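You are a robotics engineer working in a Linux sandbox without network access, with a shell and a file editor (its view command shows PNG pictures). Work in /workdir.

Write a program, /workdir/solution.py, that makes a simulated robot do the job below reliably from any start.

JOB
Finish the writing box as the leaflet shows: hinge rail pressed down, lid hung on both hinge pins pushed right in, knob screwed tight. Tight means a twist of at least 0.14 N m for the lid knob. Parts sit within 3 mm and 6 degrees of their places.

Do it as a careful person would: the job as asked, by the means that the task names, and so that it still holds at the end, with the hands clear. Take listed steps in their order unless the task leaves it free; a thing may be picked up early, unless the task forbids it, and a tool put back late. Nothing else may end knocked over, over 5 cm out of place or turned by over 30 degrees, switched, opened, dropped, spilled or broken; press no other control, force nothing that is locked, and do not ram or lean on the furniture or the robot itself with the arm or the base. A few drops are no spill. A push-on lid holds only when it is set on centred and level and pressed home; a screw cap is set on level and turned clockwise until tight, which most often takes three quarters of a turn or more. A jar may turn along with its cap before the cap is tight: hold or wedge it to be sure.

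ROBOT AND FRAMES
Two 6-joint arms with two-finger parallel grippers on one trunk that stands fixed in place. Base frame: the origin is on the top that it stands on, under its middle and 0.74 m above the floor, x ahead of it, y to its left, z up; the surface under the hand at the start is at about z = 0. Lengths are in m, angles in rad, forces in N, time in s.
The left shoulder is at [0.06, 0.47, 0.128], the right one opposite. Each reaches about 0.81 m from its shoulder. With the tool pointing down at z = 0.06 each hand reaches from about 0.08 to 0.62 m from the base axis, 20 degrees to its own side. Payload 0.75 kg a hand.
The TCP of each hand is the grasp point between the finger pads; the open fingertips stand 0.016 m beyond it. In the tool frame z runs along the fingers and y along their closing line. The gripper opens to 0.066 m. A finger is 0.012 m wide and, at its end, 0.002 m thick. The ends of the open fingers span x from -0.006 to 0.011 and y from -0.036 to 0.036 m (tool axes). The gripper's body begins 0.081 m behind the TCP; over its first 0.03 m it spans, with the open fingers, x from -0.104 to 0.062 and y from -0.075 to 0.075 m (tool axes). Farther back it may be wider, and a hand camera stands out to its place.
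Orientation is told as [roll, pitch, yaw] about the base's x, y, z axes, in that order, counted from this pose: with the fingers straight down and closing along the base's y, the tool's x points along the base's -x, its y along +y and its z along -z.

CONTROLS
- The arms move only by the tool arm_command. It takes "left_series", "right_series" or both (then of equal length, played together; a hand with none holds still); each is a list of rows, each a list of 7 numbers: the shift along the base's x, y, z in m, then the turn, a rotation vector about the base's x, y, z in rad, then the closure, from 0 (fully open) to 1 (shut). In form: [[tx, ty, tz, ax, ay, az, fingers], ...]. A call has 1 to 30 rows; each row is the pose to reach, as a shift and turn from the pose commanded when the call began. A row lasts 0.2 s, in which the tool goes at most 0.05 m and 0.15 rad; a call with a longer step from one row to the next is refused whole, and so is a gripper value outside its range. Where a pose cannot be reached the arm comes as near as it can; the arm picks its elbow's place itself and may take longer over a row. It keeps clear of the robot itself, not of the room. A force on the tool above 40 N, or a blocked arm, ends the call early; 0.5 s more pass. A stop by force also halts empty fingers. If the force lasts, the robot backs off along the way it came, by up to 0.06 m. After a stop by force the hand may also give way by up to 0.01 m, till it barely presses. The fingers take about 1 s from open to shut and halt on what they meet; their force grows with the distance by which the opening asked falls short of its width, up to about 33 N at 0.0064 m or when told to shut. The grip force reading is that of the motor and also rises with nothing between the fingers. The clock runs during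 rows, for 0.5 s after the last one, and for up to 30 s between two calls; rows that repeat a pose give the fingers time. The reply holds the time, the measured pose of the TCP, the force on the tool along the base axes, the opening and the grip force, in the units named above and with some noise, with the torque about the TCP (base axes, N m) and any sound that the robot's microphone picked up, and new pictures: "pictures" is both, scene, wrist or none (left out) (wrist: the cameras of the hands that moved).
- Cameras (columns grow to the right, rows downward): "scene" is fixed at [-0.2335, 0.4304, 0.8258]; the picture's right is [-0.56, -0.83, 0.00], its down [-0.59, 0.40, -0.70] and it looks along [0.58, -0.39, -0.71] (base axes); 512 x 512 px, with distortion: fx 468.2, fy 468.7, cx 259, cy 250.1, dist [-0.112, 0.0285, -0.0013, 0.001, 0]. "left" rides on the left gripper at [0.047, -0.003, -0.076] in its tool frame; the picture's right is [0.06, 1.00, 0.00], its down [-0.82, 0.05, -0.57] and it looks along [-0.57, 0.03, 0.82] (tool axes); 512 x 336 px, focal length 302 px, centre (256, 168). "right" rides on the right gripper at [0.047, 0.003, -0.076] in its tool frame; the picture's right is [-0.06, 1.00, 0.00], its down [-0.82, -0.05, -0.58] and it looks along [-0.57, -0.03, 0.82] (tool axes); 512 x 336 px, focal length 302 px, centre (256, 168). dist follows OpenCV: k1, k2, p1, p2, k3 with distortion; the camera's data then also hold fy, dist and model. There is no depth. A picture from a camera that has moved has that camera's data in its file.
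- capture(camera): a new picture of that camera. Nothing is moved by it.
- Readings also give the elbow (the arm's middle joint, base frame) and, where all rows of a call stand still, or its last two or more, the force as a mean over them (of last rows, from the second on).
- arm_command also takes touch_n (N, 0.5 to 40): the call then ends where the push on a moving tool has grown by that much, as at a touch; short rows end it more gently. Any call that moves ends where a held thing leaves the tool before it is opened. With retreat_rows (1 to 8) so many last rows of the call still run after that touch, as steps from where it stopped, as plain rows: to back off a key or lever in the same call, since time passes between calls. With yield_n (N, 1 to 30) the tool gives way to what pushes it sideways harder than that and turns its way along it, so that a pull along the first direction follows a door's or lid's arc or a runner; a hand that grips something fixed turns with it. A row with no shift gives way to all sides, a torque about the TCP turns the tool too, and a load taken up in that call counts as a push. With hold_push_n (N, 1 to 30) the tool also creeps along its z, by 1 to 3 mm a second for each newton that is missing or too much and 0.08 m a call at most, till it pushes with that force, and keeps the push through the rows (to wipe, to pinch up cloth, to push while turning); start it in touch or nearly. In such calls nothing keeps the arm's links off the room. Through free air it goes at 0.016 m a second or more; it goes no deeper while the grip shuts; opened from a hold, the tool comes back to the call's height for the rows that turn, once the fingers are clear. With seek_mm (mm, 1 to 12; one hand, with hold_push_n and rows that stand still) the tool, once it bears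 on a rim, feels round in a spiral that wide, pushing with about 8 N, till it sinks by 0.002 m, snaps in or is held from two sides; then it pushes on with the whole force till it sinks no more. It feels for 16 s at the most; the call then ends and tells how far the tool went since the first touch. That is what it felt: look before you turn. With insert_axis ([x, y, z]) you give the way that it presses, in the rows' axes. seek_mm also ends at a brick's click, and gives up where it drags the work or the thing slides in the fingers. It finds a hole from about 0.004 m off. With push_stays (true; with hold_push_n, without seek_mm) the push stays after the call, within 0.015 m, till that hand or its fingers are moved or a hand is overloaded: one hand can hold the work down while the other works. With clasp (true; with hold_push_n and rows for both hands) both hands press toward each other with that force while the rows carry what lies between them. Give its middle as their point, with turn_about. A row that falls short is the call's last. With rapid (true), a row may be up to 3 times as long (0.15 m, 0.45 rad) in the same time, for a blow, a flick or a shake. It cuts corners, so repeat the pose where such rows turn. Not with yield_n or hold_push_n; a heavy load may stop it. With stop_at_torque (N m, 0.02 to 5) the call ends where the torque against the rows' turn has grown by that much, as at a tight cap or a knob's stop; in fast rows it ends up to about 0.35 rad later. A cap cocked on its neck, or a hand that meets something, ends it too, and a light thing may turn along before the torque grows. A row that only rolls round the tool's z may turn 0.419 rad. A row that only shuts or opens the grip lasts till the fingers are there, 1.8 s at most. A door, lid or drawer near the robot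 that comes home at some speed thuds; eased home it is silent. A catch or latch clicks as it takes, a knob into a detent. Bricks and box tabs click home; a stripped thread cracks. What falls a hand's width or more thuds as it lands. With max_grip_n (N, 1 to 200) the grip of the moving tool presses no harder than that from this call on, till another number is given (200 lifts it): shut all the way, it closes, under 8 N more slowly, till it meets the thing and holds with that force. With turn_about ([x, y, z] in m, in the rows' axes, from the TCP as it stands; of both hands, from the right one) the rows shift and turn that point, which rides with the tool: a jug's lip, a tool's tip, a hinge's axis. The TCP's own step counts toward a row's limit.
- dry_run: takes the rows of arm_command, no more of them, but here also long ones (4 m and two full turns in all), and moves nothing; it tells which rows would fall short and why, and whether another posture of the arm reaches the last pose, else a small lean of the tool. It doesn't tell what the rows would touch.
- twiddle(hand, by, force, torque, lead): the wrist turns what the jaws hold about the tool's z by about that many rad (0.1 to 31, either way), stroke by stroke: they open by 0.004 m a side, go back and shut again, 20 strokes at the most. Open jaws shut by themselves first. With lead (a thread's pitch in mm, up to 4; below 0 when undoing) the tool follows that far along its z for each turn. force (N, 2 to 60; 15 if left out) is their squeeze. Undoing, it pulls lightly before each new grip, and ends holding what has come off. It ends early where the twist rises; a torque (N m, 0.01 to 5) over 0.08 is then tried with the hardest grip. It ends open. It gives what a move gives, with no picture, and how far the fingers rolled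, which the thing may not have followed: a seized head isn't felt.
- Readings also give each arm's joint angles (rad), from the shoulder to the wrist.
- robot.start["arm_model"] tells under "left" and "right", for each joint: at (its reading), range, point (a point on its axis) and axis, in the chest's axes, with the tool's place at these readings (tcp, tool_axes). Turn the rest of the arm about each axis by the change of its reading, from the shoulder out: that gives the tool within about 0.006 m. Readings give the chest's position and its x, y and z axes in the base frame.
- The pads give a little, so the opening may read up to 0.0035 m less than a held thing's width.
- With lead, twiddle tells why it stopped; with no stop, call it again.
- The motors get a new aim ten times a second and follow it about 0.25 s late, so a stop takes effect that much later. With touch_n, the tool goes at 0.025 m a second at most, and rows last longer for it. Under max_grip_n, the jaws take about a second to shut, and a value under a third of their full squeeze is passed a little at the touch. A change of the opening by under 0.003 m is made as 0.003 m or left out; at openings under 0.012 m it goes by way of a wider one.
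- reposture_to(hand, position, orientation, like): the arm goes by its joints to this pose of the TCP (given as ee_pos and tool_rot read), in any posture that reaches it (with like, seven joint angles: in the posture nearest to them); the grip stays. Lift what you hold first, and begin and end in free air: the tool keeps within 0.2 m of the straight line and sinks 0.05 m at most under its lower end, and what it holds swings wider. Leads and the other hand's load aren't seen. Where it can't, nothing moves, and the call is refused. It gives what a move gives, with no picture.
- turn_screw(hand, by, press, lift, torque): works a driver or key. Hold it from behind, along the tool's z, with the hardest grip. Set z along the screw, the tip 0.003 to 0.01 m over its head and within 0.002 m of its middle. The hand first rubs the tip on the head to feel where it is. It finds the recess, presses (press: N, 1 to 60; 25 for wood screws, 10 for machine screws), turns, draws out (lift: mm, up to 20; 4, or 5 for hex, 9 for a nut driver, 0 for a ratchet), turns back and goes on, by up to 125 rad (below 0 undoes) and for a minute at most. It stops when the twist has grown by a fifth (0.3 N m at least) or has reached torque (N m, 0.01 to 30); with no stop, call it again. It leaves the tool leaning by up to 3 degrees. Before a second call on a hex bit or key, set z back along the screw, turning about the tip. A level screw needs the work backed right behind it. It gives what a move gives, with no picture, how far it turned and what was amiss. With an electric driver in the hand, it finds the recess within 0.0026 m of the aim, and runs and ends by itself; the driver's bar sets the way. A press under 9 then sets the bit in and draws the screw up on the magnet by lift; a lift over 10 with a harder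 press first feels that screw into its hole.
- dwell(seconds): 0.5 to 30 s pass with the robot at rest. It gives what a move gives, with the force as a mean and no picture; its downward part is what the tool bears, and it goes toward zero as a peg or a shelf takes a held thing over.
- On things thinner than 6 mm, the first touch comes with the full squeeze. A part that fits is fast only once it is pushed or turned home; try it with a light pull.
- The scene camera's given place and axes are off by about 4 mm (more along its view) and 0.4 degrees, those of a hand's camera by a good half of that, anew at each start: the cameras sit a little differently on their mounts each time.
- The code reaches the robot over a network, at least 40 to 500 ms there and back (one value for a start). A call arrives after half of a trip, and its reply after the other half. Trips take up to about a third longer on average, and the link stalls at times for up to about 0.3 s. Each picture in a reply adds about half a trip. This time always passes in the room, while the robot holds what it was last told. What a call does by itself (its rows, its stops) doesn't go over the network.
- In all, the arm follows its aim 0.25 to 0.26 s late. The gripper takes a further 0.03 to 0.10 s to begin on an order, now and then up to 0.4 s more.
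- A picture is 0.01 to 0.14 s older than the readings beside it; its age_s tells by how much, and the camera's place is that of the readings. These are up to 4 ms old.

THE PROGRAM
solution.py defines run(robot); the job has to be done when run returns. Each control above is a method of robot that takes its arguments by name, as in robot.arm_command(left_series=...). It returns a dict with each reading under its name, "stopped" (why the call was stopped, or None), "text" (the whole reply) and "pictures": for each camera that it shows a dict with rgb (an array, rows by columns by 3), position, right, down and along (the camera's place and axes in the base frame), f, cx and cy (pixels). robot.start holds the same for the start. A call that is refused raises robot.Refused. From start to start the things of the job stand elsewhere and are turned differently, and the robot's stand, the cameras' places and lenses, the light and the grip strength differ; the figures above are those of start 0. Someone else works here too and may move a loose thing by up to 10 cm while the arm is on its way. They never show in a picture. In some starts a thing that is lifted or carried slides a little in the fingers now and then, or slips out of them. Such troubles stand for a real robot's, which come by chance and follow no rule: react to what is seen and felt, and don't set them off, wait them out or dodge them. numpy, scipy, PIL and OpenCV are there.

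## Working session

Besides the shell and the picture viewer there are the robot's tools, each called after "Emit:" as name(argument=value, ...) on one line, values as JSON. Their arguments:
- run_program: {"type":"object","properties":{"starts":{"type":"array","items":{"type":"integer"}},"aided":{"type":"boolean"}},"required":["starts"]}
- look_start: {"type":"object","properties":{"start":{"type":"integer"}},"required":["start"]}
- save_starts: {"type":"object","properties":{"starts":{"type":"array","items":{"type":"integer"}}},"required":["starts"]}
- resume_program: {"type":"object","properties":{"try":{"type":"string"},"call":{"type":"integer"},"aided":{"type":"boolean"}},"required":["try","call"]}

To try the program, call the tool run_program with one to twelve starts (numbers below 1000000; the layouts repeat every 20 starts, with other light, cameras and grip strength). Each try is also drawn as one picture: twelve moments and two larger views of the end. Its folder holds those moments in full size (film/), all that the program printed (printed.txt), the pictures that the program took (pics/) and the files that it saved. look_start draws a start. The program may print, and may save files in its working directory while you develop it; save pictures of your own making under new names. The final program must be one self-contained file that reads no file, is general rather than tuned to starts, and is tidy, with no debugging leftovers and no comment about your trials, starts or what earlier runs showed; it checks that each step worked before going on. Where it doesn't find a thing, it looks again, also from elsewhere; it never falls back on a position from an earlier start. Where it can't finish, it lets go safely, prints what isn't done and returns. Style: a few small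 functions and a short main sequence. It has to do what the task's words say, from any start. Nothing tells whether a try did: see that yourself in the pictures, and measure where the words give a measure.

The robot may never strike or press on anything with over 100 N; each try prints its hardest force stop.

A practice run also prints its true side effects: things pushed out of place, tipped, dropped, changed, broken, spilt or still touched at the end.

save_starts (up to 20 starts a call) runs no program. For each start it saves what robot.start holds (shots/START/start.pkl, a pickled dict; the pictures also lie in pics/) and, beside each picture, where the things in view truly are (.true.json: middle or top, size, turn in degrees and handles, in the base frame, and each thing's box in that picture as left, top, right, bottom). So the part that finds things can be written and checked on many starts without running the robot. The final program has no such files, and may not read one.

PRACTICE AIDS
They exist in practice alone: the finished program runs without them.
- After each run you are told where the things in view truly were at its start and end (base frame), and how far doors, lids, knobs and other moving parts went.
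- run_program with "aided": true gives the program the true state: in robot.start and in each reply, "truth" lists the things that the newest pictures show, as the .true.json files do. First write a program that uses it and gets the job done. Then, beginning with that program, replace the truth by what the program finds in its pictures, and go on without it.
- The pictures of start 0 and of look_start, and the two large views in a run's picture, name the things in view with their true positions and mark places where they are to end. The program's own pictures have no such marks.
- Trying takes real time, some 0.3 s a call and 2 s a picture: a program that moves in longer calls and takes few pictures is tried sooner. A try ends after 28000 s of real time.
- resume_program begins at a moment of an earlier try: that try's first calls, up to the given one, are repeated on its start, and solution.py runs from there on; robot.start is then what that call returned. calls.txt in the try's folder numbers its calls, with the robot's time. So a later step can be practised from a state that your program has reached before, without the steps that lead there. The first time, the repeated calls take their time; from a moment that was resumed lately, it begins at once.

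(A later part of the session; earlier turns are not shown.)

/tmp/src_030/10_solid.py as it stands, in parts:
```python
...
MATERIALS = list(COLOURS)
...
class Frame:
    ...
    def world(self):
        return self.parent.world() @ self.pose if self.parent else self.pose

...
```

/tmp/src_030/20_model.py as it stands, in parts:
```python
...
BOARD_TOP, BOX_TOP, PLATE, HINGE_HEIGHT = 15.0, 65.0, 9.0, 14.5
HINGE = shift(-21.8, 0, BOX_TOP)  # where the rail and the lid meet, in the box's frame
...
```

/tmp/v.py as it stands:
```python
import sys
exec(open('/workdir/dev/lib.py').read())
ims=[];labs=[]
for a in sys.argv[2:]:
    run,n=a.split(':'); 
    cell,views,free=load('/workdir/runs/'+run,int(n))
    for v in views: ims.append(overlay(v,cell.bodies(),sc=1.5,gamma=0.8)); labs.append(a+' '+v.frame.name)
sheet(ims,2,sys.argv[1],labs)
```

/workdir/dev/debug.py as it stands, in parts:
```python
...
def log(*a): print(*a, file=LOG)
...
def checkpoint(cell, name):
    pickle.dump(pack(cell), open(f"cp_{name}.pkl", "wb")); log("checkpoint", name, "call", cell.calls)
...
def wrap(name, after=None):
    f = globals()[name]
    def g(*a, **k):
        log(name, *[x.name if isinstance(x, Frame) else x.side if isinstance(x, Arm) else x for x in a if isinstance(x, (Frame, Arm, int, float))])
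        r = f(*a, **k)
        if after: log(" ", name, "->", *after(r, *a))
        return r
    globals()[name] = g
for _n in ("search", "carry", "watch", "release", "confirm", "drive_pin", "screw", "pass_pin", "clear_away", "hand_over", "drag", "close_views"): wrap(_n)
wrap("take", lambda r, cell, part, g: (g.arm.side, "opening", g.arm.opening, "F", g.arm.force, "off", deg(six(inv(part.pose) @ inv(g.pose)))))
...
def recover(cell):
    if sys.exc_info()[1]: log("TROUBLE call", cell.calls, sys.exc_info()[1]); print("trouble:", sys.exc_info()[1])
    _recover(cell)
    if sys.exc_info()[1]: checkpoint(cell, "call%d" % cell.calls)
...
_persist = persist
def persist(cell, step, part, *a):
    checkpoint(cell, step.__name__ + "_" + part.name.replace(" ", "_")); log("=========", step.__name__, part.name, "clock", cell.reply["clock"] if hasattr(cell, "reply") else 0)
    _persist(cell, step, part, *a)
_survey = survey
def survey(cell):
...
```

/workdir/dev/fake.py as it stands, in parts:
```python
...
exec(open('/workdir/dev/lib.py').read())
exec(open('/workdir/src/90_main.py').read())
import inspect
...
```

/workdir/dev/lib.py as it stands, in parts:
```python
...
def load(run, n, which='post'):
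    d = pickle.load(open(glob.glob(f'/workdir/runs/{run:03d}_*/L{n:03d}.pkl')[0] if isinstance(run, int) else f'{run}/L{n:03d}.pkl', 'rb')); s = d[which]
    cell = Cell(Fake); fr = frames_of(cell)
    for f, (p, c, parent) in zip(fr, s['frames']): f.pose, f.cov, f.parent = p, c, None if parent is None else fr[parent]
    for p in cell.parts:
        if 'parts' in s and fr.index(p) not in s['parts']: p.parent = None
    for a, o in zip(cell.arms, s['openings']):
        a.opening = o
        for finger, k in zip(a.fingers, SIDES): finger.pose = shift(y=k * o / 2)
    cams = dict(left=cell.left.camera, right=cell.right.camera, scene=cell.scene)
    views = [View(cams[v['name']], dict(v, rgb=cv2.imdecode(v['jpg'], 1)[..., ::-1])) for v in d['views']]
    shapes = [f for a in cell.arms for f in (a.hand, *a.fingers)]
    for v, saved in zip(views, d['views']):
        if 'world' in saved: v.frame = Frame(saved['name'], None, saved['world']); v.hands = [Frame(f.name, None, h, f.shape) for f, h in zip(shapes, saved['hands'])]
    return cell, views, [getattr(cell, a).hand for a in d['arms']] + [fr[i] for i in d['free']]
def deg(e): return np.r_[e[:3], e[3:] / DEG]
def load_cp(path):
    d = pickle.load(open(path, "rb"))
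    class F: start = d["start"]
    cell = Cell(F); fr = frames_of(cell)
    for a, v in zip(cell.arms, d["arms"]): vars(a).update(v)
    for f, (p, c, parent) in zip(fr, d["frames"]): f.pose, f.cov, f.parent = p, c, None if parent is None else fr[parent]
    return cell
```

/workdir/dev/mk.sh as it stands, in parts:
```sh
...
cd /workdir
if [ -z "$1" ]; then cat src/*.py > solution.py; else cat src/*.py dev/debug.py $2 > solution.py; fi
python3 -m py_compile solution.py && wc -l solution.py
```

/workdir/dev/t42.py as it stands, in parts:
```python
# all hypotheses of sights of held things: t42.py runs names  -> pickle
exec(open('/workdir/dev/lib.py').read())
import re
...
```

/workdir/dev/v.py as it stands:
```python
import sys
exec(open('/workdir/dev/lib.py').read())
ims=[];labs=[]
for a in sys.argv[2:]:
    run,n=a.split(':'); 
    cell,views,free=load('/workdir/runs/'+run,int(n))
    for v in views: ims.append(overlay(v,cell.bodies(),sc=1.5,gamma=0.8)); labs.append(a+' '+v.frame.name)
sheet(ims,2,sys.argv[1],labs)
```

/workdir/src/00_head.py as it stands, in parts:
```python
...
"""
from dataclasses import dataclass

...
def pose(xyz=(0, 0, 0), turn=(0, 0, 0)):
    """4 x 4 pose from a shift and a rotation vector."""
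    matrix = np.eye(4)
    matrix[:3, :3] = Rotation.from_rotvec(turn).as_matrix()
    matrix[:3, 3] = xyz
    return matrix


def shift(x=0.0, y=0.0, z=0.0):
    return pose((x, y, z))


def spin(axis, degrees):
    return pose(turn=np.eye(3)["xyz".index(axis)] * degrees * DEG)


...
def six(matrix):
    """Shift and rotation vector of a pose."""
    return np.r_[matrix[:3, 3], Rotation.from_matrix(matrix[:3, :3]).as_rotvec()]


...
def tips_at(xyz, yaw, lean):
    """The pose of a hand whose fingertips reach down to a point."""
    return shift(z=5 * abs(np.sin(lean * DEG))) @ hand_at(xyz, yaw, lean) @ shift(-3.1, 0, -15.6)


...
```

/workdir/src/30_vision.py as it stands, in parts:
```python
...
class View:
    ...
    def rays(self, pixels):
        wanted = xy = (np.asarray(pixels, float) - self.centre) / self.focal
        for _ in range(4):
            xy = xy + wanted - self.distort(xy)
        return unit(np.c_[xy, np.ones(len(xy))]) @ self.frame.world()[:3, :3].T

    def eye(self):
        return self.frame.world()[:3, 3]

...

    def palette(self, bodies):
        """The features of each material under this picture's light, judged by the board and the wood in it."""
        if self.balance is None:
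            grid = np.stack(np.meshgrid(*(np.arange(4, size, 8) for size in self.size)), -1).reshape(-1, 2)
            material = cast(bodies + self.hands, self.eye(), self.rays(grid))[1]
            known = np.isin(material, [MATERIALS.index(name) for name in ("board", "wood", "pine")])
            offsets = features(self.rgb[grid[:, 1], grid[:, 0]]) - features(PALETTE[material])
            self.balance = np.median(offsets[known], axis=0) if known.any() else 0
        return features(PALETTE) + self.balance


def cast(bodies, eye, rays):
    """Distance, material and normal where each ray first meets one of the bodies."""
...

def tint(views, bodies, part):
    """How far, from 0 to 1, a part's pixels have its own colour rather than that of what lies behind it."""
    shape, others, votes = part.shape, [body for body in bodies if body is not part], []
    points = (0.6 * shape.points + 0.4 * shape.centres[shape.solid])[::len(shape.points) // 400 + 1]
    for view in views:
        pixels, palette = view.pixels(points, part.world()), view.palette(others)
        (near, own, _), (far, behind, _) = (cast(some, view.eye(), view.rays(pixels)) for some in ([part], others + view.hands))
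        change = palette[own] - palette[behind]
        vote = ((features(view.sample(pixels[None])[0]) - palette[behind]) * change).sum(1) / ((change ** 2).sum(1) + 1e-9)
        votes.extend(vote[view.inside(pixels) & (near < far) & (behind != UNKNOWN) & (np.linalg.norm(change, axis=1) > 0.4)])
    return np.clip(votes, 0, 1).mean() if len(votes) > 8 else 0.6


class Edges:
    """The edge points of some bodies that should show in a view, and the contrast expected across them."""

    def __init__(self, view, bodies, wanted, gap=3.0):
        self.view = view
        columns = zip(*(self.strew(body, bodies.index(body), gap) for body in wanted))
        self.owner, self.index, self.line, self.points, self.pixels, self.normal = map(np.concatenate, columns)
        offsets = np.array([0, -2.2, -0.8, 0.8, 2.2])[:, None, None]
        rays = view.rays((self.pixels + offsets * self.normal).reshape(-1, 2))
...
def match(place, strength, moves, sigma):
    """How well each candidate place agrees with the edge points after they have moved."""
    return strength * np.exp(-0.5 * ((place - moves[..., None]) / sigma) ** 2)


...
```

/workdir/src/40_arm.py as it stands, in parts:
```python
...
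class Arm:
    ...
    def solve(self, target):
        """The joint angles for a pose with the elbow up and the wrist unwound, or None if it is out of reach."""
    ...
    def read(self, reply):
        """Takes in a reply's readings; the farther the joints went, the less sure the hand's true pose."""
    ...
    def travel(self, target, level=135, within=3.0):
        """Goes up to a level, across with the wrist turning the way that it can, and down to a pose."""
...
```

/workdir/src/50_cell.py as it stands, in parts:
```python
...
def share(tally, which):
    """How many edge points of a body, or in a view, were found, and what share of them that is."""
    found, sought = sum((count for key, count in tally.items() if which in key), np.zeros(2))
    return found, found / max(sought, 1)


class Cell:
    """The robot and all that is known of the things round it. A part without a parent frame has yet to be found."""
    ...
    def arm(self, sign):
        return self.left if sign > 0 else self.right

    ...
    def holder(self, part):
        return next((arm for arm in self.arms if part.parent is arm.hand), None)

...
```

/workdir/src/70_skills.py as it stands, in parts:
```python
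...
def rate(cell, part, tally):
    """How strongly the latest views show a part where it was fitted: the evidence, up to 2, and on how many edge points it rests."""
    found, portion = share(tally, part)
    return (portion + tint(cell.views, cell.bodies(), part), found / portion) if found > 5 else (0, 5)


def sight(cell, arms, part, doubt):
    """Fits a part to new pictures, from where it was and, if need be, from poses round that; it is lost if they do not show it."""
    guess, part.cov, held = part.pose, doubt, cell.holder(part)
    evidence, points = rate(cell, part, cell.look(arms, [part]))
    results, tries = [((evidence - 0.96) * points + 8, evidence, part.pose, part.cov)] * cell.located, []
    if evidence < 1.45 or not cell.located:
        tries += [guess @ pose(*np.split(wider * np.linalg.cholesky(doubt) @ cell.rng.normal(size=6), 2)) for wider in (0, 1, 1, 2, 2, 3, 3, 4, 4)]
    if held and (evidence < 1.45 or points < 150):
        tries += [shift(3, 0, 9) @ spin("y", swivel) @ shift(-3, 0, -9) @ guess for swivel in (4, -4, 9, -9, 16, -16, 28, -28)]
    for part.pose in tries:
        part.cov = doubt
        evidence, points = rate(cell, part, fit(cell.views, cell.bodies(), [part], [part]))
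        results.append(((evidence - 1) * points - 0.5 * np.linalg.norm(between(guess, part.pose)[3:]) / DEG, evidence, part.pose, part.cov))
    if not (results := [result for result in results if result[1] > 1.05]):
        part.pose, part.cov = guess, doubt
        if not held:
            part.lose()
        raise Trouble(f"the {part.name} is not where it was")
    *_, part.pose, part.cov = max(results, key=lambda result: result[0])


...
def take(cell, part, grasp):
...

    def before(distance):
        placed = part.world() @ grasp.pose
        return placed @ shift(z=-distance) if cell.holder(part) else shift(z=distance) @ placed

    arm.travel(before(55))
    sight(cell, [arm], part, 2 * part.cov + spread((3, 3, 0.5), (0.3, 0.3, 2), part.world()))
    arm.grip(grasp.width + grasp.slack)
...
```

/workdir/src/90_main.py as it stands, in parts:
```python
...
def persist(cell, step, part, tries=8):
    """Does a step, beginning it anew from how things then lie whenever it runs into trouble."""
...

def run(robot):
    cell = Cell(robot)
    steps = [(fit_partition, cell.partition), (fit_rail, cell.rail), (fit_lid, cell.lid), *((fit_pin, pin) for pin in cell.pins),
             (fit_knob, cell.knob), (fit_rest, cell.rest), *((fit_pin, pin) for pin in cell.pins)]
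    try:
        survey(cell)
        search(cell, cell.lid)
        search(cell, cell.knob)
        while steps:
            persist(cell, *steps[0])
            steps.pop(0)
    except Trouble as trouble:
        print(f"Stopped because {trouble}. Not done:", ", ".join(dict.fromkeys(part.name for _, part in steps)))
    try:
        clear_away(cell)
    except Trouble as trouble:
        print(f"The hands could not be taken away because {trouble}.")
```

```bash
cd /workdir; python3 - <<'E'
def sub(path, old, new):
    s=open(path).read(); assert s.count(old)==1,(path,old,s.count(old)); open(path,'w').write(s.replace(old,new))
V='src/30_vision.py'
sub(V,'''    def palette(self, bodies):
        """The features of each material under this picture's light, judged by the board and the wood in it."""
        if self.balance is None:
            grid = np.stack(np.meshgrid(*(np.arange(4, size, 8) for size in self.size)), -1).reshape(-1, 2)
            material = cast(bodies + self.hands, self.eye(), self.rays(grid))[1]
            known = np.isin(material, [MATERIALS.index(name) for name in ("board", "wood", "pine")])
''','''    def palette(self, bodies, doubtful=()):
        """The features of each material under this picture's light, judged by the board and the wood in it."""
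        if self.balance is None:
            grid = np.stack(np.meshgrid(*(np.arange(4, size, 8) for size in self.size)), -1).reshape(-1, 2)
            material = cast(bodies + self.hands, self.eye(), self.rays(grid))[1]
            known = np.isin(material, [MATERIALS.index(name) for name in ("board", "wood", "pine")])
            known &= np.isinf(cast(doubtful, self.eye(), self.rays(grid))[0])
''')
sub(V,'view.palette(others)','view.palette(others, [part])')
sub(V,'    return np.clip(votes, 0, 1).mean() if len(votes) > 8 else 0.6','    return np.clip(votes, 0, 1).mean() if len(votes) > 8 else 0.6')
S='src/70_skills.py'
sub(S,'''    def before(distance):
        placed = part.world() @ grasp.pose
        return placed @ shift(z=-distance) if cell.holder(part) else shift(z=distance) @ placed

    arm.travel(before(55))
''','''    def before(distance):
        above = 0 if cell.holder(part) else min(distance, 30)
        return shift(z=above) @ part.world() @ grasp.pose @ shift(z=above - distance)

    arm.travel(before(57))
''')
E
cat > dev/t43.py <<'E'
# votes of tint for listed sights
exec(open('/workdir/dev/lib.py').read())
import inspect
src=open('/workdir/src/30_vision.py').read(); src=src[src.index('def tint('):src.index('class Edges')].replace('    return np.clip','    VOTES[:]=votes\n    return np.clip'); VOTES=[]; exec(src)
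_rate=rate; EV=[]
def rate(cell,part,tally):
    VOTES[:]=[]; r=_rate(cell,part,tally); v=np.array(VOTES); EV.append((r[0],*share(tally,part),len(v),*[np.clip((v-a)/(b-a),0,1).mean() if len(v) else -1 for a,b in ((0,1),(0,.6),(.1,.6),(.1,.4))])); return r
for l in sys.stdin:
    run,n=l.split()[:2]; run='/workdir/runs/'+run; n=int(n)
    cell,views,free=load(run,n,'prior'); p=free[-1]; arms=[a for f in free for a in cell.arms if a.hand is f]
    for a in cell.arms: a.rebias=lambda:None
    cell.view=lambda cam:next(v for v in views if v.frame is cam); EV.clear()
    try: sight(cell,arms,p,p.cov); res='ok'
    except Trouble: res='LOST'
    print(' '.join(l.split()[:4]),res,np.array(max(EV)),flush=True)
E
export OMP_NUM_THREADS=1 OPENBLAS_NUM_THREADS=1; (cat /tmp/t40?.txt | grep LOST | python3 dev/t43.py > /tmp/o1.txt & cat /tmp/t40?.txt | awk '$6=="ok" && $10<3.5 && $15<1.36' | python3 dev/t43.py >/tmp/o2.txt; wait); cat /tmp/o1.txt; echo; cat /tmp/o2.txt
```

```text
031_start1 100 knob lie LOST [  0.13   9.3    0.12 384.     0.01   0.01   0.     0.  ]
033_start10 49 hinge_rail lie LOST [  0.22  21.41   0.1  135.     0.11   0.19   0.12   0.2 ]
033_start10 145 knob lie LOST [ 0.28  7.66  0.27 79.    0.    0.    0.    0.  ]
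033_start10 152 knob lie LOST [  0.26  12.52   0.26 140.     0.     0.     0.     0.  ]
033_start10 159 knob lie LOST [  1.    57.16   0.61 384.     0.39   0.59   0.51   0.74]
033_start15 66 left_pin eng LOST [  0.52  21.54   0.44 297.     0.08   0.14   0.07   0.12]
028_start0 35 lid lie LOST [  0.48  19.87   0.06 197.     0.42   0.6    0.54   0.63]
028_start18 73 knob lie LOST [  0.09   5.66   0.09 384.     0.     0.     0.     0.  ]
030_start17 23 partition lie LOST [  0.98  58.96   0.5  215.     0.47   0.69   0.65   0.7 ]
030_start17 30 partition lie ok [  1.05  72.64   0.5  258.     0.55   0.81   0.78   0.84]

031_start1 53 lid lie ok [  1.54 306.14   0.89 218.     0.66   0.87   0.84   0.91]
031_start1 115 knob lie ok [  1.1   66.16   0.62 384.     0.48   0.73   0.68   0.86]
031_start1 116 knob lie ok [  1.09  75.86   0.65 384.     0.44   0.65   0.58   0.75]
031_start6 38 lid lie ok [  1.63 300.45   0.93 215.     0.7    0.9    0.88   0.95]
031_start6 84 knob lie ok [  1.2   46.25   0.57 312.     0.63   0.89   0.87   1.  ]
031_start6 87 knob held ok [  1.31  53.76   0.76 360.     0.55   0.68   0.64   0.74]
031_start6 88 knob held ok [  1.32  69.77   0.78 348.     0.55   0.68   0.65   0.74]
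033_start10 57 hinge_rail lie ok [  1.39 385.39   0.88 183.     0.51   0.79   0.75   0.91]
033_start10 160 knob lie ok [  1.18  80.03   0.71 384.     0.47   0.67   0.61   0.82]
033_start10 182 pen_rest held ok [  1.32 201.79   0.98 145.     0.34   0.55   0.46   0.59]
033_start10 183 pen_rest held ok [  1.35 133.4    1.   169.     0.35   0.58   0.5    0.58]
033_start10 184 pen_rest held ok [  1.25 145.     0.95 205.     0.29   0.49   0.42   0.68]
033_start12 57 hinge_rail held ok [  1.12  81.16   0.74 315.     0.38   0.58   0.49   0.7 ]
033_start12 65 lid lie ok [  1.61 257.77   0.81 213.     0.8    0.97   0.96   0.98]
033_start12 66 lid lie ok [  1.47 248.04   0.8  206.     0.67   0.86   0.84   0.96]
033_start12 73 lid lie ok [  1.46 256.82   0.7  239.     0.76   0.96   0.95   0.98]
033_start12 74 lid lie ok [  1.52 257.75   0.81 219.     0.7    0.9    0.88   0.99]
033_start12 135 knob lie ok [  1.23  63.11   0.85 384.     0.37   0.59   0.54   0.66]
033_start16 61 lid lie ok [  1.64 300.32   0.93 212.     0.72   0.93   0.92   1.  ]
028_start0 43 lid lie ok [  1.6  303.94   0.85 254.     0.74   0.96   0.95   0.99]
028_start18 36 lid lie ok [  1.6  293.84   0.92 213.     0.68   0.92   0.9    0.95]
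028_start18 37 lid lie ok [  1.66 290.91   0.87 204.     0.79   0.95   0.94   0.98]
028_start2 37 lid lie ok [  1.69 319.25   0.77 215.     0.92   1.     1.     1.  ]
028_start2 38 lid lie ok [  1.62 248.01   0.69 194.     0.93   1.     1.     1.  ]
028_start9 36 lid lie ok [  1.67 251.89   0.92 195.     0.75   0.93   0.92   0.98]
030_start11 24 partition lie ok [ 1.28 94.56  0.68  0.   -1.   -1.   -1.   -1.  ]
030_start9 32 partition held ok [  1.32 147.5    0.62 203.     0.7    0.94   0.93   0.97]
030_start9 33 partition held ok [  1.33 148.49   0.63 203.     0.7    0.94   0.92   0.96]
030_start9 34 partition held ok [  1.32 147.24   0.62 201.     0.7    0.94   0.93   0.96]
030_start9 35 partition held ok [  1.33 147.38   0.62 189.     0.71   0.94   0.93   0.97]
030_start9 37 partition held ok [  1.33 149.48   0.63 205.     0.7    0.94   0.92   0.96]
```

```bash
cd /workdir; python3 - <<'E'
import re,glob,numpy as np
R=[]
for f in glob.glob('runs/02[6-9]_*/log.txt')+glob.glob('runs/03*/log.txt'):
    T={}
    for l in open(f):
        if l.startswith('  look'): T={}; n=l.split()[1]
        elif re.match(r'      (left|right) moved',l):
            for name,a,b in re.findall(r' ([a-z ]+):(\d+)/(\d+)',l): T[name.strip()]=T.get(name.strip(),0)+np.array([int(a),int(b)])
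        elif m:=re.match(r"      (left pin|right pin|knob|pen rest|partition|hinge rail|lid) moved .* est-true \[(.*?)\]",l):
            e=np.linalg.norm(np.array(m[2].split(),float))
            if m[1] in T and e<2.5: R.append((round(T[m[1]][0]/max(T[m[1]][1],1),2),int(T[m[1]][1]),f[5:-8],n,m[1],round(float(e),1)))
R.sort(); print(len(R))
for r in R[:25]: print(r)
E
```

```text
1439
(np.float64(0.56), 133, '033_start15', '144', 'knob', 1.6)
(np.float64(0.56), 256, '027_start2', '15', 'partition', 2.2)
(np.float64(0.58), 79, '031_start6', '84', 'knob', 0.9)
(np.float64(0.58), 236, '030_start9', '34', 'partition', 0.6)
(np.float64(0.59), 102, '033_start10', '159', 'knob', 2.0)
(np.float64(0.59), 238, '030_start9', '37', 'partition', 0.3)
(np.float64(0.59), 239, '030_start9', '33', 'partition', 0.6)
(np.float64(0.59), 239, '030_start9', '35', 'partition', 0.4)
(np.float64(0.59), 300, '028_start9', '17', 'partition', 1.5)
(np.float64(0.6), 242, '030_start9', '36', 'partition', 0.2)
(np.float64(0.6), 288, '028_start9', '21', 'partition', 1.7)
(np.float64(0.61), 240, '030_start9', '32', 'partition', 0.7)
(np.float64(0.61), 287, '028_start9', '18', 'partition', 0.3)
(np.float64(0.61), 294, '028_start9', '24', 'partition', 0.9)
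(np.float64(0.61), 299, '028_start9', '23', 'partition', 0.6)
(np.float64(0.62), 104, '031_start1', '115', 'knob', 0.6)
(np.float64(0.62), 255, '033_start8', '37', 'partition', 0.3)
(np.float64(0.62), 262, '033_start8', '38', 'partition', 0.5)
(np.float64(0.63), 162, '031_start6', '91', 'knob', 1.0)
(np.float64(0.63), 169, '031_start6', '89', 'knob', 0.7)
(np.float64(0.63), 252, '033_start8', '39', 'partition', 0.6)
(np.float64(0.63), 265, '028_start9', '22', 'partition', 1.1)
(np.float64(0.63), 267, '028_start9', '19', 'partition', 0.3)
(np.float64(0.64), 254, '033_start8', '40', 'partition', 0.6)
(np.float64(0.64), 275, '030_start17', '41', 'partition', 0.7)
```

```bash
cd /workdir; python3 - <<'E'
def sub(path, old, new):
    s=open(path).read(); assert s.count(old)==1,(path,old,s.count(old)); open(path,'w').write(s.replace(old,new))
sub('src/30_vision.py','return np.clip(votes, 0, 1).mean() if len(votes) > 8 else 0.6','return np.clip(votes, 0, 0.75).mean() / 0.75 if len(votes) > 8 else 0.65')
S='src/70_skills.py'
sub(S,'found / portion) if found > 5 else (0, 5)','found / portion) if found > 5 and portion > 0.5 else (0, 5)')
s=open(S).read(); open(S,'w').write(s.replace('evidence < 1.45','evidence < 1.55'))
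M='src/90_main.py'
sub(M,'tries=8','tries=10')
E
cat src/90_main.py | sed -n '1,20p'; python3 dev/t37.py 2>&1 | tail -3; head -30 dev/t37.py
```

```text
# ---------------------------------------------------------------- the job

def persist(cell, step, part, tries=10):
    """Does a step, beginning it anew from how things then lie whenever it runs into trouble."""
    for _ in range(tries - 1):
        try:
            return step(cell, part)
        except (Trouble, np.linalg.LinAlgError):
            recover(cell)
    step(cell, part)


def clear_away(cell):
    """Sets down whatever is still held and takes both hands away."""
    recover(cell)
    for part in cell.parts:
        if arm := cell.holder(part):
            if not engaged(cell, part):
    for run in sorted(sum((glob.glob('/workdir/runs/'+a) for a in sys.argv[1].split(',')),[])):
                                                                  ~~~~~~~~^^^
IndexError: list index out of range
# re-run stored recognitions; usage: t37.py runpattern [name]
exec(open('/workdir/dev/lib.py').read())
import re
for run in sorted(sum((glob.glob('/workdir/runs/'+a) for a in sys.argv[1].split(',')),[])):
    for l in open(run+'/log.txt'):
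        m=re.match(r"  recognise (\d+) (.*?) (\[.*?\]) t \d+ q (\S+) \[(.*?)\] est-true \[(.*?)\](.*)",l)
        if not m or (len(sys.argv)>2 and m[2] not in sys.argv[2].split(',')): continue
        if len(sys.argv)>3 and m[1] not in sys.argv[3].split(','): continue
        n=int(m[1]); cell,views,free=load(run,n); p=free[0]
        err=np.array(m[6].split(),float); true=apply(inv(cell.board.pose)@p.world(),p.shape.middle)-err
        p.lose(); t0=time.time(); q=recognise(cell,views,p)
        e=apply(inv(cell.board.pose)@p.world(),p.shape.middle)-true
        print(run[14:],n,m[2],len(views),'old q',m[4],'err %.1f'%np.linalg.norm(err),'| new q %.2f err %.1f t %.0f'%(q,np.linalg.norm(e),time.time()-t0),m[7],flush=True)
```

```bash
cd /workdir; python3 - <<'E'
s=open('src/90_main.py').read()
a=s.index('def persist'); b=s.index('def clear_away'); c=s.index('def run(')
s=s[:a]+'''def persist(cell, step, *parts, tries=10):
    """Does a step, beginning it anew from how things then lie whenever it runs into trouble."""
    for _ in range(tries - 1):
        try:
            return step(cell, *parts)
        except (Trouble, np.linalg.LinAlgError):
            with suppress(Trouble):
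                recover(cell)
    step(cell, *parts)


'''+s[b:c]+'''def run(robot):
    cell = Cell(robot)
    pins = [(fit_pin, pin) for pin in cell.pins]
    steps = [(search, cell.lid), (search, cell.knob), (fit_partition, cell.partition), (fit_rail, cell.rail), (fit_lid, cell.lid),
             *pins, (fit_knob, cell.knob), (fit_rest, cell.rest), *pins]
    try:
        persist(cell, survey, tries=3)
        while steps:
            persist(cell, *steps[0])
            steps.pop(0)
    except Exception as trouble:  # whatever it is, the hands still have to let go
        print(f"Stopped because {trouble}. Not done:", ", ".join(part.name for part in cell.parts if part in dict(map(reversed, steps))))
    try:
        persist(cell, clear_away, tries=3)
    except Trouble as trouble:
        print(f"The hands could not be taken away because {trouble}.")
'''
open('src/90_main.py','w').write(s)
s=open('src/00_head.py').read(); open('src/00_head.py','w').write(s.replace('from dataclasses import','from contextlib import suppress\nfrom dataclasses import'))
s=open('dev/debug.py').read()
old=s[s.index('def persist(cell, step, part, *a):'):s.index('_survey = survey')]
s=s.replace(old,'''def persist(cell, step, *parts, **k):
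    if parts: checkpoint(cell, step.__name__ + "_" + parts[0].name.replace(" ", "_")); log("=========", step.__name__, parts[0].name, "clock", cell.reply["clock"] if hasattr(cell, "reply") else 0)
    try: _persist(cell, step, *parts, **k)
    except Exception: log("FATAL", traceback.format_exc()); raise
''').replace('    globals()[name] = g\n','    g.__name__ = name; globals()[name] = g\n')
open('dev/debug.py','w').write(s)
E
sed -i 's/", ".join(part.name for part in cell.parts if part in dict(map(reversed, steps))))/", ".join(dict.fromkeys(part.name for _, part in steps)))/' src/90_main.py; tail -22 src/90_main.py; dev/mk.sh d; cat dev/fake.py | head -30
```

```text
                arm.travel(shift(z=40) @ target)
                arm.go(target, pace=10)
            release(cell, arm, part)
    stand_by(cell, *cell.arms)


def run(robot):
    cell = Cell(robot)
    pins = [(fit_pin, pin) for pin in cell.pins]
    steps = [(search, cell.lid), (search, cell.knob), (fit_partition, cell.partition), (fit_rail, cell.rail), (fit_lid, cell.lid),
             *pins, (fit_knob, cell.knob), (fit_rest, cell.rest), *pins]
    try:
        persist(cell, survey, tries=3)
        while steps:
            persist(cell, *steps[0])
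            steps.pop(0)
    except Exception as trouble:  # whatever it is, the hands still have to let go
        print(f"Stopped because {trouble}. Not done:", ", ".join(dict.fromkeys(part.name for _, part in steps)))
    try:
        persist(cell, clear_away, tries=3)
    except Trouble as trouble:
        print(f"The hands could not be taken away because {trouble}.")
1891 solution.py
import sys; sys.path.insert(0,'/workdir/dev')
exec(open('/workdir/dev/lib.py').read())
exec(open('/workdir/src/90_main.py').read())
import inspect
class Robot:
    class Refused(Exception): pass
    def __init__(s,n):
        s.start=pickle.load(open(f'/workdir/shots/{n}/start.pkl','rb')); s.state={k:v for k,v in s.start.items() if k.startswith(('left_','right_'))}
        s.cmd={h:reading(s.start,h) for h in ('left','right')}; s.worst={}; s.calls=0
    def note(s,what,value):
        st=[f for f in inspect.stack(0)]; names=[f.function for f in st if f.function not in ('note','arm_command','call','send','glide','go','travel','<module>','run','persist','<genexpr>','trial')]
        key=(what,'<'.join(names[:1]+names[-1:]))
        if value<s.worst.get(key,1e9): s.worst[key]=value
    def arm_command(s,**kw):
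        cell=s.cell; s.calls+=1
        for arm in cell.arms:
            rows=kw.get(arm.side+'_series')
            if not rows: continue
            j=arm.joints; other=cell.arm(-arm.sign)
            for i,r in enumerate(rows):
                T=moved(s.cmd[arm.side],np.array(r[:6])*(1000,1000,1000,1,1,1)); j=arm.inverse(T,j)
                m=np.minimum(j-arm.limits[:,0],arm.limits[:,1]-j)-[0,0,0.35,0,0,0]
                if m.min()<0.05: s.note(f'{arm.side} joint {m.argmin()}',m.min())
                if i%2==0 and len(rows)>6:
                    keep=arm.hand.pose; arm.hand.pose=T
                    g=arm.hand.gap(other.hand)
                    if g<14: s.note('hands',g)
                    held=[p for p in cell.parts if p.parent is arm.hand]
                    for th in cell.things()+[cell.leaflet]:
                        if th in held: continue
```

Emit:
run_program(starts=[33,34,37,39,22,23,27,31], aided=true)

```text
start 33: the program ran to its end; ended at 1173 s after 497 calls; force stops 0; side effects: none; picture: runs/034_start33/film.png
truly, at the start (base frame, m): box partition middle [0.255, 0.25, 0.039], turned -90.0 degrees; box lid middle [0.274, -0.29, 0.037], turned -90.0 degrees; pen rest middle [0.41, 0.262, 0.031], turned -90.0 degrees; hinge pin middle [0.35, 0.159, 0.033], turned 0.0 degrees; hinge pin middle [0.41, 0.149, 0.033], turned 180.0 degrees; hinge rail middle [0.402, -0.29, 0.037], turned -90.0 degrees; lid knob middle [0.286, 0.192, 0.027], turned 155.0 degrees
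truly, at the end (base frame, m): box lid middle [0.254, -0.041, 0.067], turned -90.0 degrees; pen rest middle [0.322, -0.041, 0.082], turned -90.0 degrees; hinge pin middle [0.299, -0.118, 0.079], turned 179.0 degrees; hinge rail middle [0.314, -0.04, 0.075], turned -90.0 degrees; lid knob middle [0.249, -0.041, 0.086], turned 137.0 degrees; plywood writing box middle [0.275, -0.04, 0.044], turned -90.0 degrees; hinged box board middle [0.32, -0.04, 0.018], turned -90.0 degrees

start 34: the program ran to its end; ended at 44 s after 20 calls; force stops 0; side effects: none; picture: runs/034_start34/film.png
truly, at the start (base frame, m): box partition middle [0.305, 0.25, 0.039], turned -90.0 degrees; box lid middle [0.324, -0.29, 0.037], turned -90.0 degrees; pen rest middle [0.46, 0.262, 0.031], turned -90.0 degrees; hinge pin middle [0.4, 0.159, 0.033], turned 0.0 degrees; hinge pin middle [0.46, 0.149, 0.033], turned 180.0 degrees; hinge rail middle [0.452, -0.29, 0.037], turned -90.0 degrees; lid knob middle [0.321, 0.108, 0.027], turned -44.0 degrees; plywood writing box middle [0.325, -0.04, 0.044], turned -90.0 degrees; hinged box board middle [0.37, -0.04, 0.018], turned -90.0 degrees
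truly, at the end (base frame, m): box partition middle [0.305, 0.25, 0.039], turned -90.0 degrees; box lid middle [0.324, -0.29, 0.037], turned -90.0 degrees; pen rest middle [0.46, 0.262, 0.031], turned -90.0 degrees; hinge pin middle [0.4, 0.159, 0.033], turned 0.0 degrees; hinge pin middle [0.46, 0.149, 0.033], turned 180.0 degrees; hinge rail middle [0.452, -0.29, 0.037], turned -90.0 degrees; lid knob middle [0.321, 0.108, 0.027], turned -44.0 degrees; plywood writing box middle [0.325, -0.04, 0.044], turned -90.0 degrees; hinged box board middle [0.37, -0.04, 0.018], turned -90.0 degrees
trouble: the board is nowhere to be seen
trouble: the board is nowhere to be seen
Stopped because the board is nowhere to be seen. Not done: lid, knob, partition, hinge rail, left pin, right pin, pen rest

start 37: the program ran to its end; ended at 1194 s after 635 calls; force stops 0; side effects: none; picture: runs/034_start37/film.png
truly, at the start (base frame, m): box partition middle [0.205, 0.3, 0.039], turned -90.0 degrees; box lid middle [0.211, -0.322, 0.035], turned -71.0 degrees; pen rest middle [0.36, 0.312, 0.031], turned -90.0 degrees; hinge pin middle [0.3, 0.209, 0.033], turned 0.0 degrees; hinge pin middle [0.36, 0.199, 0.033], turned 180.0 degrees; hinge rail middle [0.352, -0.24, 0.037], turned -90.0 degrees; lid knob middle [0.221, 0.231, 0.027], turned 78.0 degrees
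truly, at the end (base frame, m): box lid middle [0.203, 0.01, 0.067], turned -90.0 degrees; pen rest middle [0.272, 0.01, 0.082], turned -90.0 degrees; hinge pin middle [0.248, -0.067, 0.079], turned 0.0 degrees; hinge rail middle [0.264, 0.01, 0.075], turned -90.0 degrees; lid knob middle [0.199, 0.01, 0.086], turned 60.0 degrees; plywood writing box middle [0.225, 0.01, 0.044], turned -90.0 degrees; hinged box board middle [0.27, 0.01, 0.018], turned -90.0 degrees
trouble: the partition does not sit right
trouble: the partition does not sit right
trouble: the partition does not sit right
trouble: the partition does not sit right
trouble: the partition does not sit right

start 39: the program ran to its end; ended at 1260 s after 532 calls; force stops 0; side effects: none; picture: runs/034_start39/film.png
truly, at the start (base frame, m): box partition middle [0.305, 0.3, 0.039], turned -90.0 degrees; box lid middle [0.351, -0.281, 0.037], turned 93.0 degrees; pen rest middle [0.46, 0.312, 0.031], turned -90.0 degrees; hinge pin middle [0.4, 0.209, 0.033], turned 0.0 degrees; hinge pin middle [0.46, 0.199, 0.033], turned 180.0 degrees; hinge rail middle [0.452, -0.24, 0.037], turned -90.0 degrees; lid knob middle [0.331, 0.255, 0.027], turned 174.0 degrees
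truly, at the end (base frame, m): box lid middle [0.304, 0.009, 0.067], turned -90.0 degrees; pen rest middle [0.372, 0.009, 0.082], turned -90.0 degrees; hinge pin middle [0.349, -0.069, 0.079], turned 0.0 degrees; hinge rail middle [0.365, 0.009, 0.075], turned -90.0 degrees; lid knob middle [0.299, 0.009, 0.086], turned -164.0 degrees; plywood writing box middle [0.325, 0.009, 0.044], turned -90.0 degrees; hinged box board middle [0.37, 0.01, 0.018], turned -90.0 degrees; writing box leaflet middle [0.648, 0.083, 0.133], turned -89.0 degrees

start 22: the program ran to its end; ended at 1206 s after 533 calls; force stops 0; side effects: none; picture: runs/034_start22/film.png
truly, at the start (base frame, m): box partition middle [0.255, 0.25, 0.039], turned -90.0 degrees; box lid middle [0.239, -0.354, 0.035], turned 41.0 degrees; pen rest middle [0.41, 0.262, 0.031], turned -90.0 degrees; hinge pin middle [0.35, 0.159, 0.033], turned 0.0 degrees; hinge pin middle [0.41, 0.149, 0.033], turned 180.0 degrees; hinge rail middle [0.402, -0.29, 0.037], turned -90.0 degrees; lid knob middle [0.286, 0.11, 0.027], turned 60.0 degrees
truly, at the end (base frame, m): box lid middle [0.254, -0.041, 0.067], turned -90.0 degrees; pen rest middle [0.322, -0.041, 0.082], turned -90.0 degrees; hinge pin middle [0.299, 0.036, 0.079], turned 0.0 degrees; hinge pin middle [0.299, -0.119, 0.079], turned 0.0 degrees; hinge rail middle [0.315, -0.041, 0.075], turned -90.0 degrees; lid knob middle [0.249, -0.041, 0.086], turned 45.0 degrees; plywood writing box middle [0.275, -0.041, 0.044], turned -90.0 degrees; hinged box board middle [0.32, -0.04, 0.018], turned -90.0 degrees
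trouble: the partition does not sit right

start 23: the program ran to its end; ended at 1126 s after 515 calls; force stops 0; side effects: none; picture: runs/034_start23/film.png
truly, at the start (base frame, m): box partition middle [0.255, 0.25, 0.039], turned -90.0 degrees; box lid middle [0.274, -0.29, 0.037], turned -90.0 degrees; pen rest middle [0.41, 0.262, 0.031], turned -90.0 degrees; hinge pin middle [0.35, 0.159, 0.033], turned 0.0 degrees; hinge pin middle [0.41, 0.149, 0.033], turned 180.0 degrees; hinge rail middle [0.402, -0.29, 0.037], turned -90.0 degrees; lid knob middle [0.254, 0.092, 0.027], turned -146.0 degrees; writing box leaflet middle [0.612, -0.122, 0.133], turned -86.0 degrees
truly, at the end (base frame, m): box lid middle [0.254, -0.039, 0.067], turned -89.0 degrees; pen rest middle [0.322, -0.039, 0.082], turned -90.0 degrees; hinge pin middle [0.299, -0.117, 0.079], turned 179.0 degrees; hinge rail middle [0.315, -0.039, 0.075], turned -90.0 degrees; lid knob middle [0.249, -0.039, 0.086], turned -143.0 degrees; plywood writing box middle [0.275, -0.039, 0.044], turned -90.0 degrees; hinged box board middle [0.32, -0.04, 0.018], turned -90.0 degrees; writing box leaflet middle [0.612, -0.122, 0.133], turned -86.0 degrees

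start 27: the program ran to its end; ended at 897 s after 459 calls; force stops 0; side effects: none; picture: runs/034_start27/film.png
truly, at the start (base frame, m): box partition middle [0.305, 0.3, 0.039], turned -90.0 degrees; box lid middle [0.312, -0.315, 0.029], turned -171.0 degrees; pen rest middle [0.46, 0.312, 0.031], turned -90.0 degrees; hinge pin middle [0.4, 0.209, 0.033], turned 0.0 degrees; hinge pin middle [0.46, 0.199, 0.033], turned 180.0 degrees; hinge rail middle [0.452, -0.24, 0.037], turned -90.0 degrees; lid knob middle [0.289, 0.235, 0.027], turned -144.0 degrees
truly, at the end (base frame, m): box lid middle [0.304, 0.01, 0.067], turned -91.0 degrees; hinge pin middle [0.349, 0.086, 0.079], turned 0.0 degrees; hinge pin middle [0.46, 0.202, 0.037], turned -91.0 degrees; hinge rail middle [0.365, 0.009, 0.075], turned -90.0 degrees; lid knob middle [0.289, 0.235, 0.027], turned -144.0 degrees; plywood writing box middle [0.325, 0.009, 0.044], turned -90.0 degrees; hinged box board middle [0.37, 0.01, 0.018], turned -90.0 degrees
trouble: the partition does not sit right
trouble: the partition does not sit right
trouble: the partition does not sit right
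trouble: the left arm cannot go where it has to
trouble: the left arm cannot reach where it has to
trouble: the left arm cannot reach where it has to
trouble: the left arm cannot go where it has to
trouble: the left arm cannot reach where it has to
trouble: the left arm cannot reach where it has to
trouble: the left arm cannot reach where it has to
trouble: the left arm cannot reach where it has to
trouble: the left arm cannot reach where it has to
Stopped because the left arm cannot reach where it has to. Not done: right pin, knob, pen rest, left pin

start 31: the program ran to its end; ended at 1091 s after 545 calls; force stops 0; side effects: none; picture: runs/034_start31/film.png
truly, at the start (base frame, m): box partition middle [0.305, 0.25, 0.039], turned -90.0 degrees; box lid middle [0.306, -0.356, 0.036], turned 18.0 degrees; pen rest middle [0.46, 0.262, 0.031], turned -90.0 degrees; hinge pin middle [0.4, 0.159, 0.033], turned 0.0 degrees; hinge pin middle [0.46, 0.149, 0.033], turned 180.0 degrees; hinge rail middle [0.452, -0.29, 0.037], turned -90.0 degrees; lid knob middle [0.321, 0.085, 0.027], turned 171.0 degrees; plywood writing box middle [0.325, -0.04, 0.044], turned -90.0 degrees; hinged box board middle [0.37, -0.04, 0.018], turned -90.0 degrees
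truly, at the end (base frame, m): box lid middle [0.304, -0.04, 0.067], turned -90.0 degrees; pen rest middle [0.372, -0.041, 0.082], turned -90.0 degrees; hinge pin middle [0.348, 0.037, 0.079], turned 0.0 degrees; hinge pin middle [0.348, -0.118, 0.079], turned 179.0 degrees; hinge rail middle [0.364, -0.04, 0.075], turned -90.0 degrees; lid knob middle [0.299, -0.04, 0.086], turned -178.0 degrees; plywood writing box middle [0.325, -0.04, 0.044], turned -90.0 degrees; hinged box board middle [0.37, -0.04, 0.018], turned -90.0 degrees; writing box leaflet middle [0.65, -0.13, 0.133], turned -90.0 degrees
```

```bash
cd /workdir; ls runs/034_start34/pics | head; sed -n '/fit_pin right pin/,$p' runs/034_start27/log.txt | grep -v '^      \(left\|right\) moved' | cut -c1-200 | head -70
```

```text
000_left.json
000_left.png
000_right.json
000_right.png
000_scene.json
000_scene.png
005_scene.json
005_scene.png
011_scene.json
011_scene.png
========= fit_pin right pin clock 774.3
direct_grasp right pin
  direct_grasp -> [] 4
pass_pin right pin
direct_grasp right pin
  direct_grasp -> [1] 3
take right pin
  look 62 call 398 t 2.1 box [ 0.45 -0.78 -0.31]
      right pin moved [-0.27 -1.52 -0.16  0.01  0.07  3.03] at [  89.05  174.4    33.01    0.18   -0.04 -176.66] est-true [-0.4  1.4  0.1] yaw 180.0 tilt 90
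  look 63 call 401 t 0.9 box [ 0.45 -0.78 -0.31]
      right pin moved [ 0.07  0.27 -0.28 -0.21 -0.03 -0.84] at [  89.    174.13   32.73    0.13    0.29 -177.51] est-true [-0.2  1.1 -0.1] yaw 180.0 tilt 90
  take -> left opening 8.6 F [-2.39  2.15 -0.09] off [ 0.35 -0.58  0.8  -0.04  0.06 -0.22]
carry left right pin
watch right
  look 64 call 410 t 4.6 box [-0.09 -0.78 -0.2 ]
      right pin moved [ 0.27  1.35 -0.99  5.02  0.11  0.01] at [ -24.35  -11.33  114.39    0.24  -13.04 -179.42] est-true [-0.4 -0.9  1.1] yaw -139.0 tilt 80
      REFIT right pin at [ -24.35  -11.33  114.39    0.24  -13.04 -179.42] est-true [-0.4 -0.9  1.1] yaw -139.0 tilt 80 [0.92, 0.0, 0.0, 0.97, 0.94, 0.98, 0.93, 0.97, 0.93, 0.97, 0.74, 0.86]
align left right pin 0.8
      GLIDE call 410 left far 33 err [-2.54  1.74 32.42 -5.01 -0.15  0.12] F [ 1.83 -3.26  0.98]
TROUBLE call 410 the left arm cannot go where it has to
checkpoint call413 call 413
pass_pin right pin
carry left right pin
      GLIDE call 415 left far 4 err [-0.89  1.5  -5.99  0.51  0.3   0.01] F [ 3.9 -6.   0.8]
TROUBLE call 415 the left arm cannot reach where it has to
checkpoint call418 call 418
pass_pin right pin
carry left right pin
TROUBLE call 419 the left arm cannot reach where it has to
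checkpoint call422 call 422
pass_pin right pin
carry left right pin
TROUBLE call 422 the left arm cannot go where it has to
checkpoint call425 call 425
pass_pin right pin
carry left right pin
TROUBLE call 426 the left arm cannot reach where it has to
checkpoint call429 call 429
pass_pin right pin
carry left right pin
TROUBLE call 430 the left arm cannot reach where it has to
checkpoint call433 call 433
pass_pin right pin
carry left right pin
TROUBLE call 434 the left arm cannot reach where it has to
checkpoint call437 call 437
pass_pin right pin
carry left right pin
TROUBLE call 438 the left arm cannot reach where it has to
checkpoint call441 call 441
pass_pin right pin
carry left right pin
TROUBLE call 442 the left arm cannot reach where it has to
checkpoint call445 call 445
pass_pin right pin
carry left right pin
      GLIDE call 446 left far 1 err [-2.7   4.61 14.58 -1.66 -1.05  0.04] F [-1.4  1.5 -0.7]
FATAL Traceback (most recent call last):
  File "solution.py", line 1878, in persist
    try: _persist(cell, step, *parts, **k)
         ~~~~~~~~^^^^^^^^^^^^^^^^^^^^^^^^^
  File "solution.py", line 1715, in persist
    step(cell, *parts)
    ~~~~^^^^^^^^^^^^^^
  File "solution.py", line 1654, in fit_pin
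    pass_pin(cell, pin)
    ~~~~~~~~^^^^^^^^^^^
  File "solution.py", line 1831, in g
    r = f(*a, **k)
  File "solution.py", line 1606, in pass_pin
```

```bash
cd /workdir; sed -n '/= fit_partition/,/= fit_rail/p' runs/034_start37/log.txt | grep -v '^      \(left\|right\) moved' | grep -v "GLIDE\|checkpoint\|^  look" | sed 's/moved \[[^]]*\]//' | cut -c1-170 | head -90
```

```text
========= fit_partition partition clock 86.8
direct_grasp partition
  direct_grasp -> [0] 6
take partition
      partition  at [-64.04 291.01  18.24  -0.13  -0.02  -0.3 ] est-true [-0.3  0.2  0.2] yaw -90.0 tilt 0
      partition  at [-63.78 291.01  17.92  -0.04  -0.15  -0.3 ] est-true [-0.1  0.1 -0.1] yaw -90.0 tilt 0
  take -> left opening 4.8 F [ 1.08 -1.34 -0.14] off [ 0.33  0.84  0.63 -0.04 -0.05  0.05]
carry left partition
watch right
      partition  at [-42.29  29.11  96.33   0.25  -0.84   0.16] est-true [-0.7 -0.6 -0.7] yaw -90.0 tilt 0
align left partition 0.4
      partition  at [-44.31  30.85  67.63   0.53  -0.58   0.12] est-true [ 0.2 -0.6 -0.4] yaw -90.0 tilt 0
      partition  at [-44.89  30.41  66.55   0.28   0.1    0.07] est-true [-0.2  0.  -0.4] yaw -90.0 tilt 1
  align -> [ 0.11  0.34 -0.36  0.11  0.47 -0.54]
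feed left partition 25
      RUB err [-0.29 -0.41 -0.62  0.16 -0.1  -0.1 ] F [ 1.8 -4.7  0.7]
      partition  at [-44.14  29.88  40.42  -0.59  -0.67   0.04] est-true [0.6 0.4 0.4] yaw -90.0 tilt 3
  feed -> 20.0 [ 0.87 -0.15 18.82  0.86 -0.08 20.01] F [-0.7  2.7  8.6]
press left 15
  press -> False [ 0.94 -1.79 13.85]
confirm partition
      partition  at [-43.79  30.08  39.05  -0.92  -1.46   0.09] est-true [ 0.6 -0.4  0.1] yaw -90.0 tilt 3
TROUBLE call 82 the partition does not sit right
watch right
      partition  at [-44.62  30.23  38.22  -0.81  -3.14   0.09] est-true [-0.8 -0.2 -0.8] yaw -90.0 tilt 3
press left 15
  press -> False [ 0.84 -2.66 14.49]
confirm partition
      partition  at [-44.4   30.38  37.24  -0.63  -3.23   0.09] est-true [-0.7 -0.1 -0.8] yaw -90.0 tilt 3
TROUBLE call 90 the partition does not sit right
watch right
      partition  at [-44.63  30.36  37.11  -0.49  -3.04   0.1 ] est-true [-0.9  0.1  0.1] yaw -90.0 tilt 2
press left 15
  press -> False [ 1.02 -2.47 14.2 ]
confirm partition
      partition  at [-44.66  30.25  36.25  -0.22  -2.94   0.09] est-true [-1.   0.1  0.3] yaw -90.0 tilt 2
TROUBLE call 98 the partition does not sit right
watch right
      partition  at [-44.96  30.28  35.73  -0.11  -2.55   0.1 ] est-true [-1.4 -0.3 -0.3] yaw -90.0 tilt 2
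press left 15
  press -> False [ 2.46 -7.75  6.33]
confirm partition
      partition  at [-45.11  30.45  29.97   0.26  -2.13   0.12] est-true [-0.4 -0.2 -0. ] yaw -90.0 tilt 1
TROUBLE call 106 the partition does not sit right
watch right
      partition  at [-44.94  29.76  30.53  -0.36  -2.25   0.09] est-true [-1.2  0.3 -0.4] yaw -90.0 tilt 1
press left 15
  press -> False [ 2.13 -7.32  4.98]
confirm partition
      partition  at [-42.68  30.21  23.96  -0.02  -1.41   0.14] est-true [ 2.3 -0.3 -0. ] yaw -90.0 tilt 1
TROUBLE call 114 the partition does not sit right
watch right
      partition  at [-41.43  26.44  23.54  -5.25  -2.71   0.03] est-true [ 3.  -2.2 -0.5] yaw -90.0 tilt 1
align left partition 0.4
      partition  at [-46.55  32.53  65.67   3.04  -1.32  -0.15] est-true [-0.7 -0.1 -0.3] yaw -90.0 tilt 5
      partition  at [-45.88  31.23  67.17   1.78   0.34   0.03] est-true [-0.3  0.1  0.2] yaw -90.0 tilt 2
      partition  at [-45.02  30.47  66.8    1.08   0.53   0.15] est-true [-0.4  0.7 -0.1] yaw -90.0 tilt 1
      partition  at [-44.76  30.37  66.74   0.6   -0.38   0.16] est-true [-0.5  0.7 -0.2] yaw -90.0 tilt 1
  align -> [ 0.24  0.23 -0.59  0.24  0.51  0.08]
feed left partition 25
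      partition  at [-45.62  29.94  20.9   -0.48  -0.14   0.06] est-true [-0.4 -0.4 -0. ] yaw -90.0 tilt 1
  feed -> 0.0 [-0.62 -0.11 -0.23 -0.62 -0.01  0.02] F [-0.8  0.   0.6]
press left 15
  press -> False [ 0.96 -4.74 16.67]
confirm partition
      partition  at [-45.62  29.83  20.89  -0.66  -0.2    0.06] est-true [-0.4 -0.4 -0. ] yaw -90.0 tilt 1
release left partition
confirm partition
      partition  at [-45.29  29.91  20.88   0.18  -0.09   0.05] est-true [ 0.   0.4 -0.1] yaw -90.0 tilt 0
========= fit_rail hinge rail clock 280.4
```

```bash
cd /workdir; cat > /tmp/q.py <<'E'
exec(open('/workdir/dev/lib.py').read())
for c in ('cp_fit_pin_right_pin','cp_call413','cp_call418','cp_call422'):
    cell=load_cp(f'/workdir/runs/034_start27/{c}.pkl'); a=cell.left; p=cell.pins[1]
    print(c,'joints',a.joints,'bias',a.bias,'res',deg(a.residue),'\n   hand',a.hand.pose[:3,3],a.hand.pose[:3,2],'solve',a.solve(a.hand.pose),'pin in hand',deg(six(p.pose)))
pin=p; goal = HINGE @ spin("z", 90 - 90 * pin.side) @ shift(0, 12, PLATE + 4.9) @ spin("x", 3.3)
for lean in (22,12,0,-12,-22):
    g=spin("x", -3.3) @ tips_at((0, 9, -4.4), 90, lean); T=cell.box.world()@goal@g; print(lean,T[:3,3],T[:3,2],a.solve(T),a.solve(shift(z=150-T[2,3])@T))
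E
python3 /tmp/q.py; python3 dev/v.py /tmp/a.png 034_start27:63 034_start27:64
```

```text
cp_fit_pin_right_pin joints [ 0.71  0.2   1.78  0.35  0.99 -1.01] bias [ 0.01 -0.01  0.01  0.   -0.05 -0.03] res [-15.54   8.93  -1.42  -0.03   0.06  -0.11] 
   hand [338.58 149.46 107.64] [-0.   -0.37 -0.93] solve [ 0.72  0.13  1.86  0.36  0.92 -1.04] pin in hand [ 90.2 171.6  33.3   0.    0.  180. ]
cp_call413 joints [ 1.02  0.94  0.41 -0.01  1.85 -0.52] bias [ 0.   -0.01  0.    0.   -0.04 -0.03] res [-17.8   10.67  -2.18  -0.01   0.12   0.19] 
   hand [336.87  -3.85 125.16] [-0.    0.01 -1.  ] solve [ 1.04  0.77  0.73 -0.    1.65 -0.53] pin in hand [  10.07    0.08   12.87 -122.71  123.2    -9.04]
cp_call418 joints [ 1.02  0.92  0.46 -0.    1.85 -0.51] bias [ 0.   -0.01  0.    0.   -0.04 -0.03] res [-17.8   10.67  -2.18  -0.01   0.12   0.19] 
   hand [334.3    0.25 120.22] [-0.02  0.03 -1.  ] solve [ 1.04  0.77  0.75 -0.    1.66 -0.52] pin in hand [  10.07    0.08   12.87 -122.71  123.2    -9.04]
cp_call422 joints [ 1.02  1.02  0.26 -0.01  1.97 -0.51] bias [ 0.   -0.01  0.    0.   -0.04 -0.03] res [-17.77  10.61  -2.16  -0.01   0.12   0.18] 
   hand [334.12   0.82 124.14] [-0.03  0.05 -1.  ] solve [ 1.04  0.79  0.69 -0.    1.72 -0.52] pin in hand [  10.07    0.08   12.87 -122.71  123.2    -9.04]
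22 [340.01  -1.15  92.18] [-0.   -0.37 -0.93] [ 0.96  0.51  1.35  0.26  0.99 -0.73] [ 0.96  0.46  1.22  0.24  1.15 -0.68]
12 [340.01  -3.91  91.62] [-0.   -0.21 -0.98] [ 1.    0.61  1.14  0.12  1.22 -0.61] [ 1.    0.58  0.99  0.12  1.4  -0.59]
0 [340.01  -7.22  90.28] [-0.  0. -1.] [ 1.04  0.78  0.82  0.    1.54 -0.53] [ 1.04  0.82  0.55  0.    1.77 -0.53]
-12 [340.   -10.39  90.33] [-0.    0.21 -0.98] None None
-22 [340.   -12.84  89.85] [-0.    0.37 -0.93] None None
```

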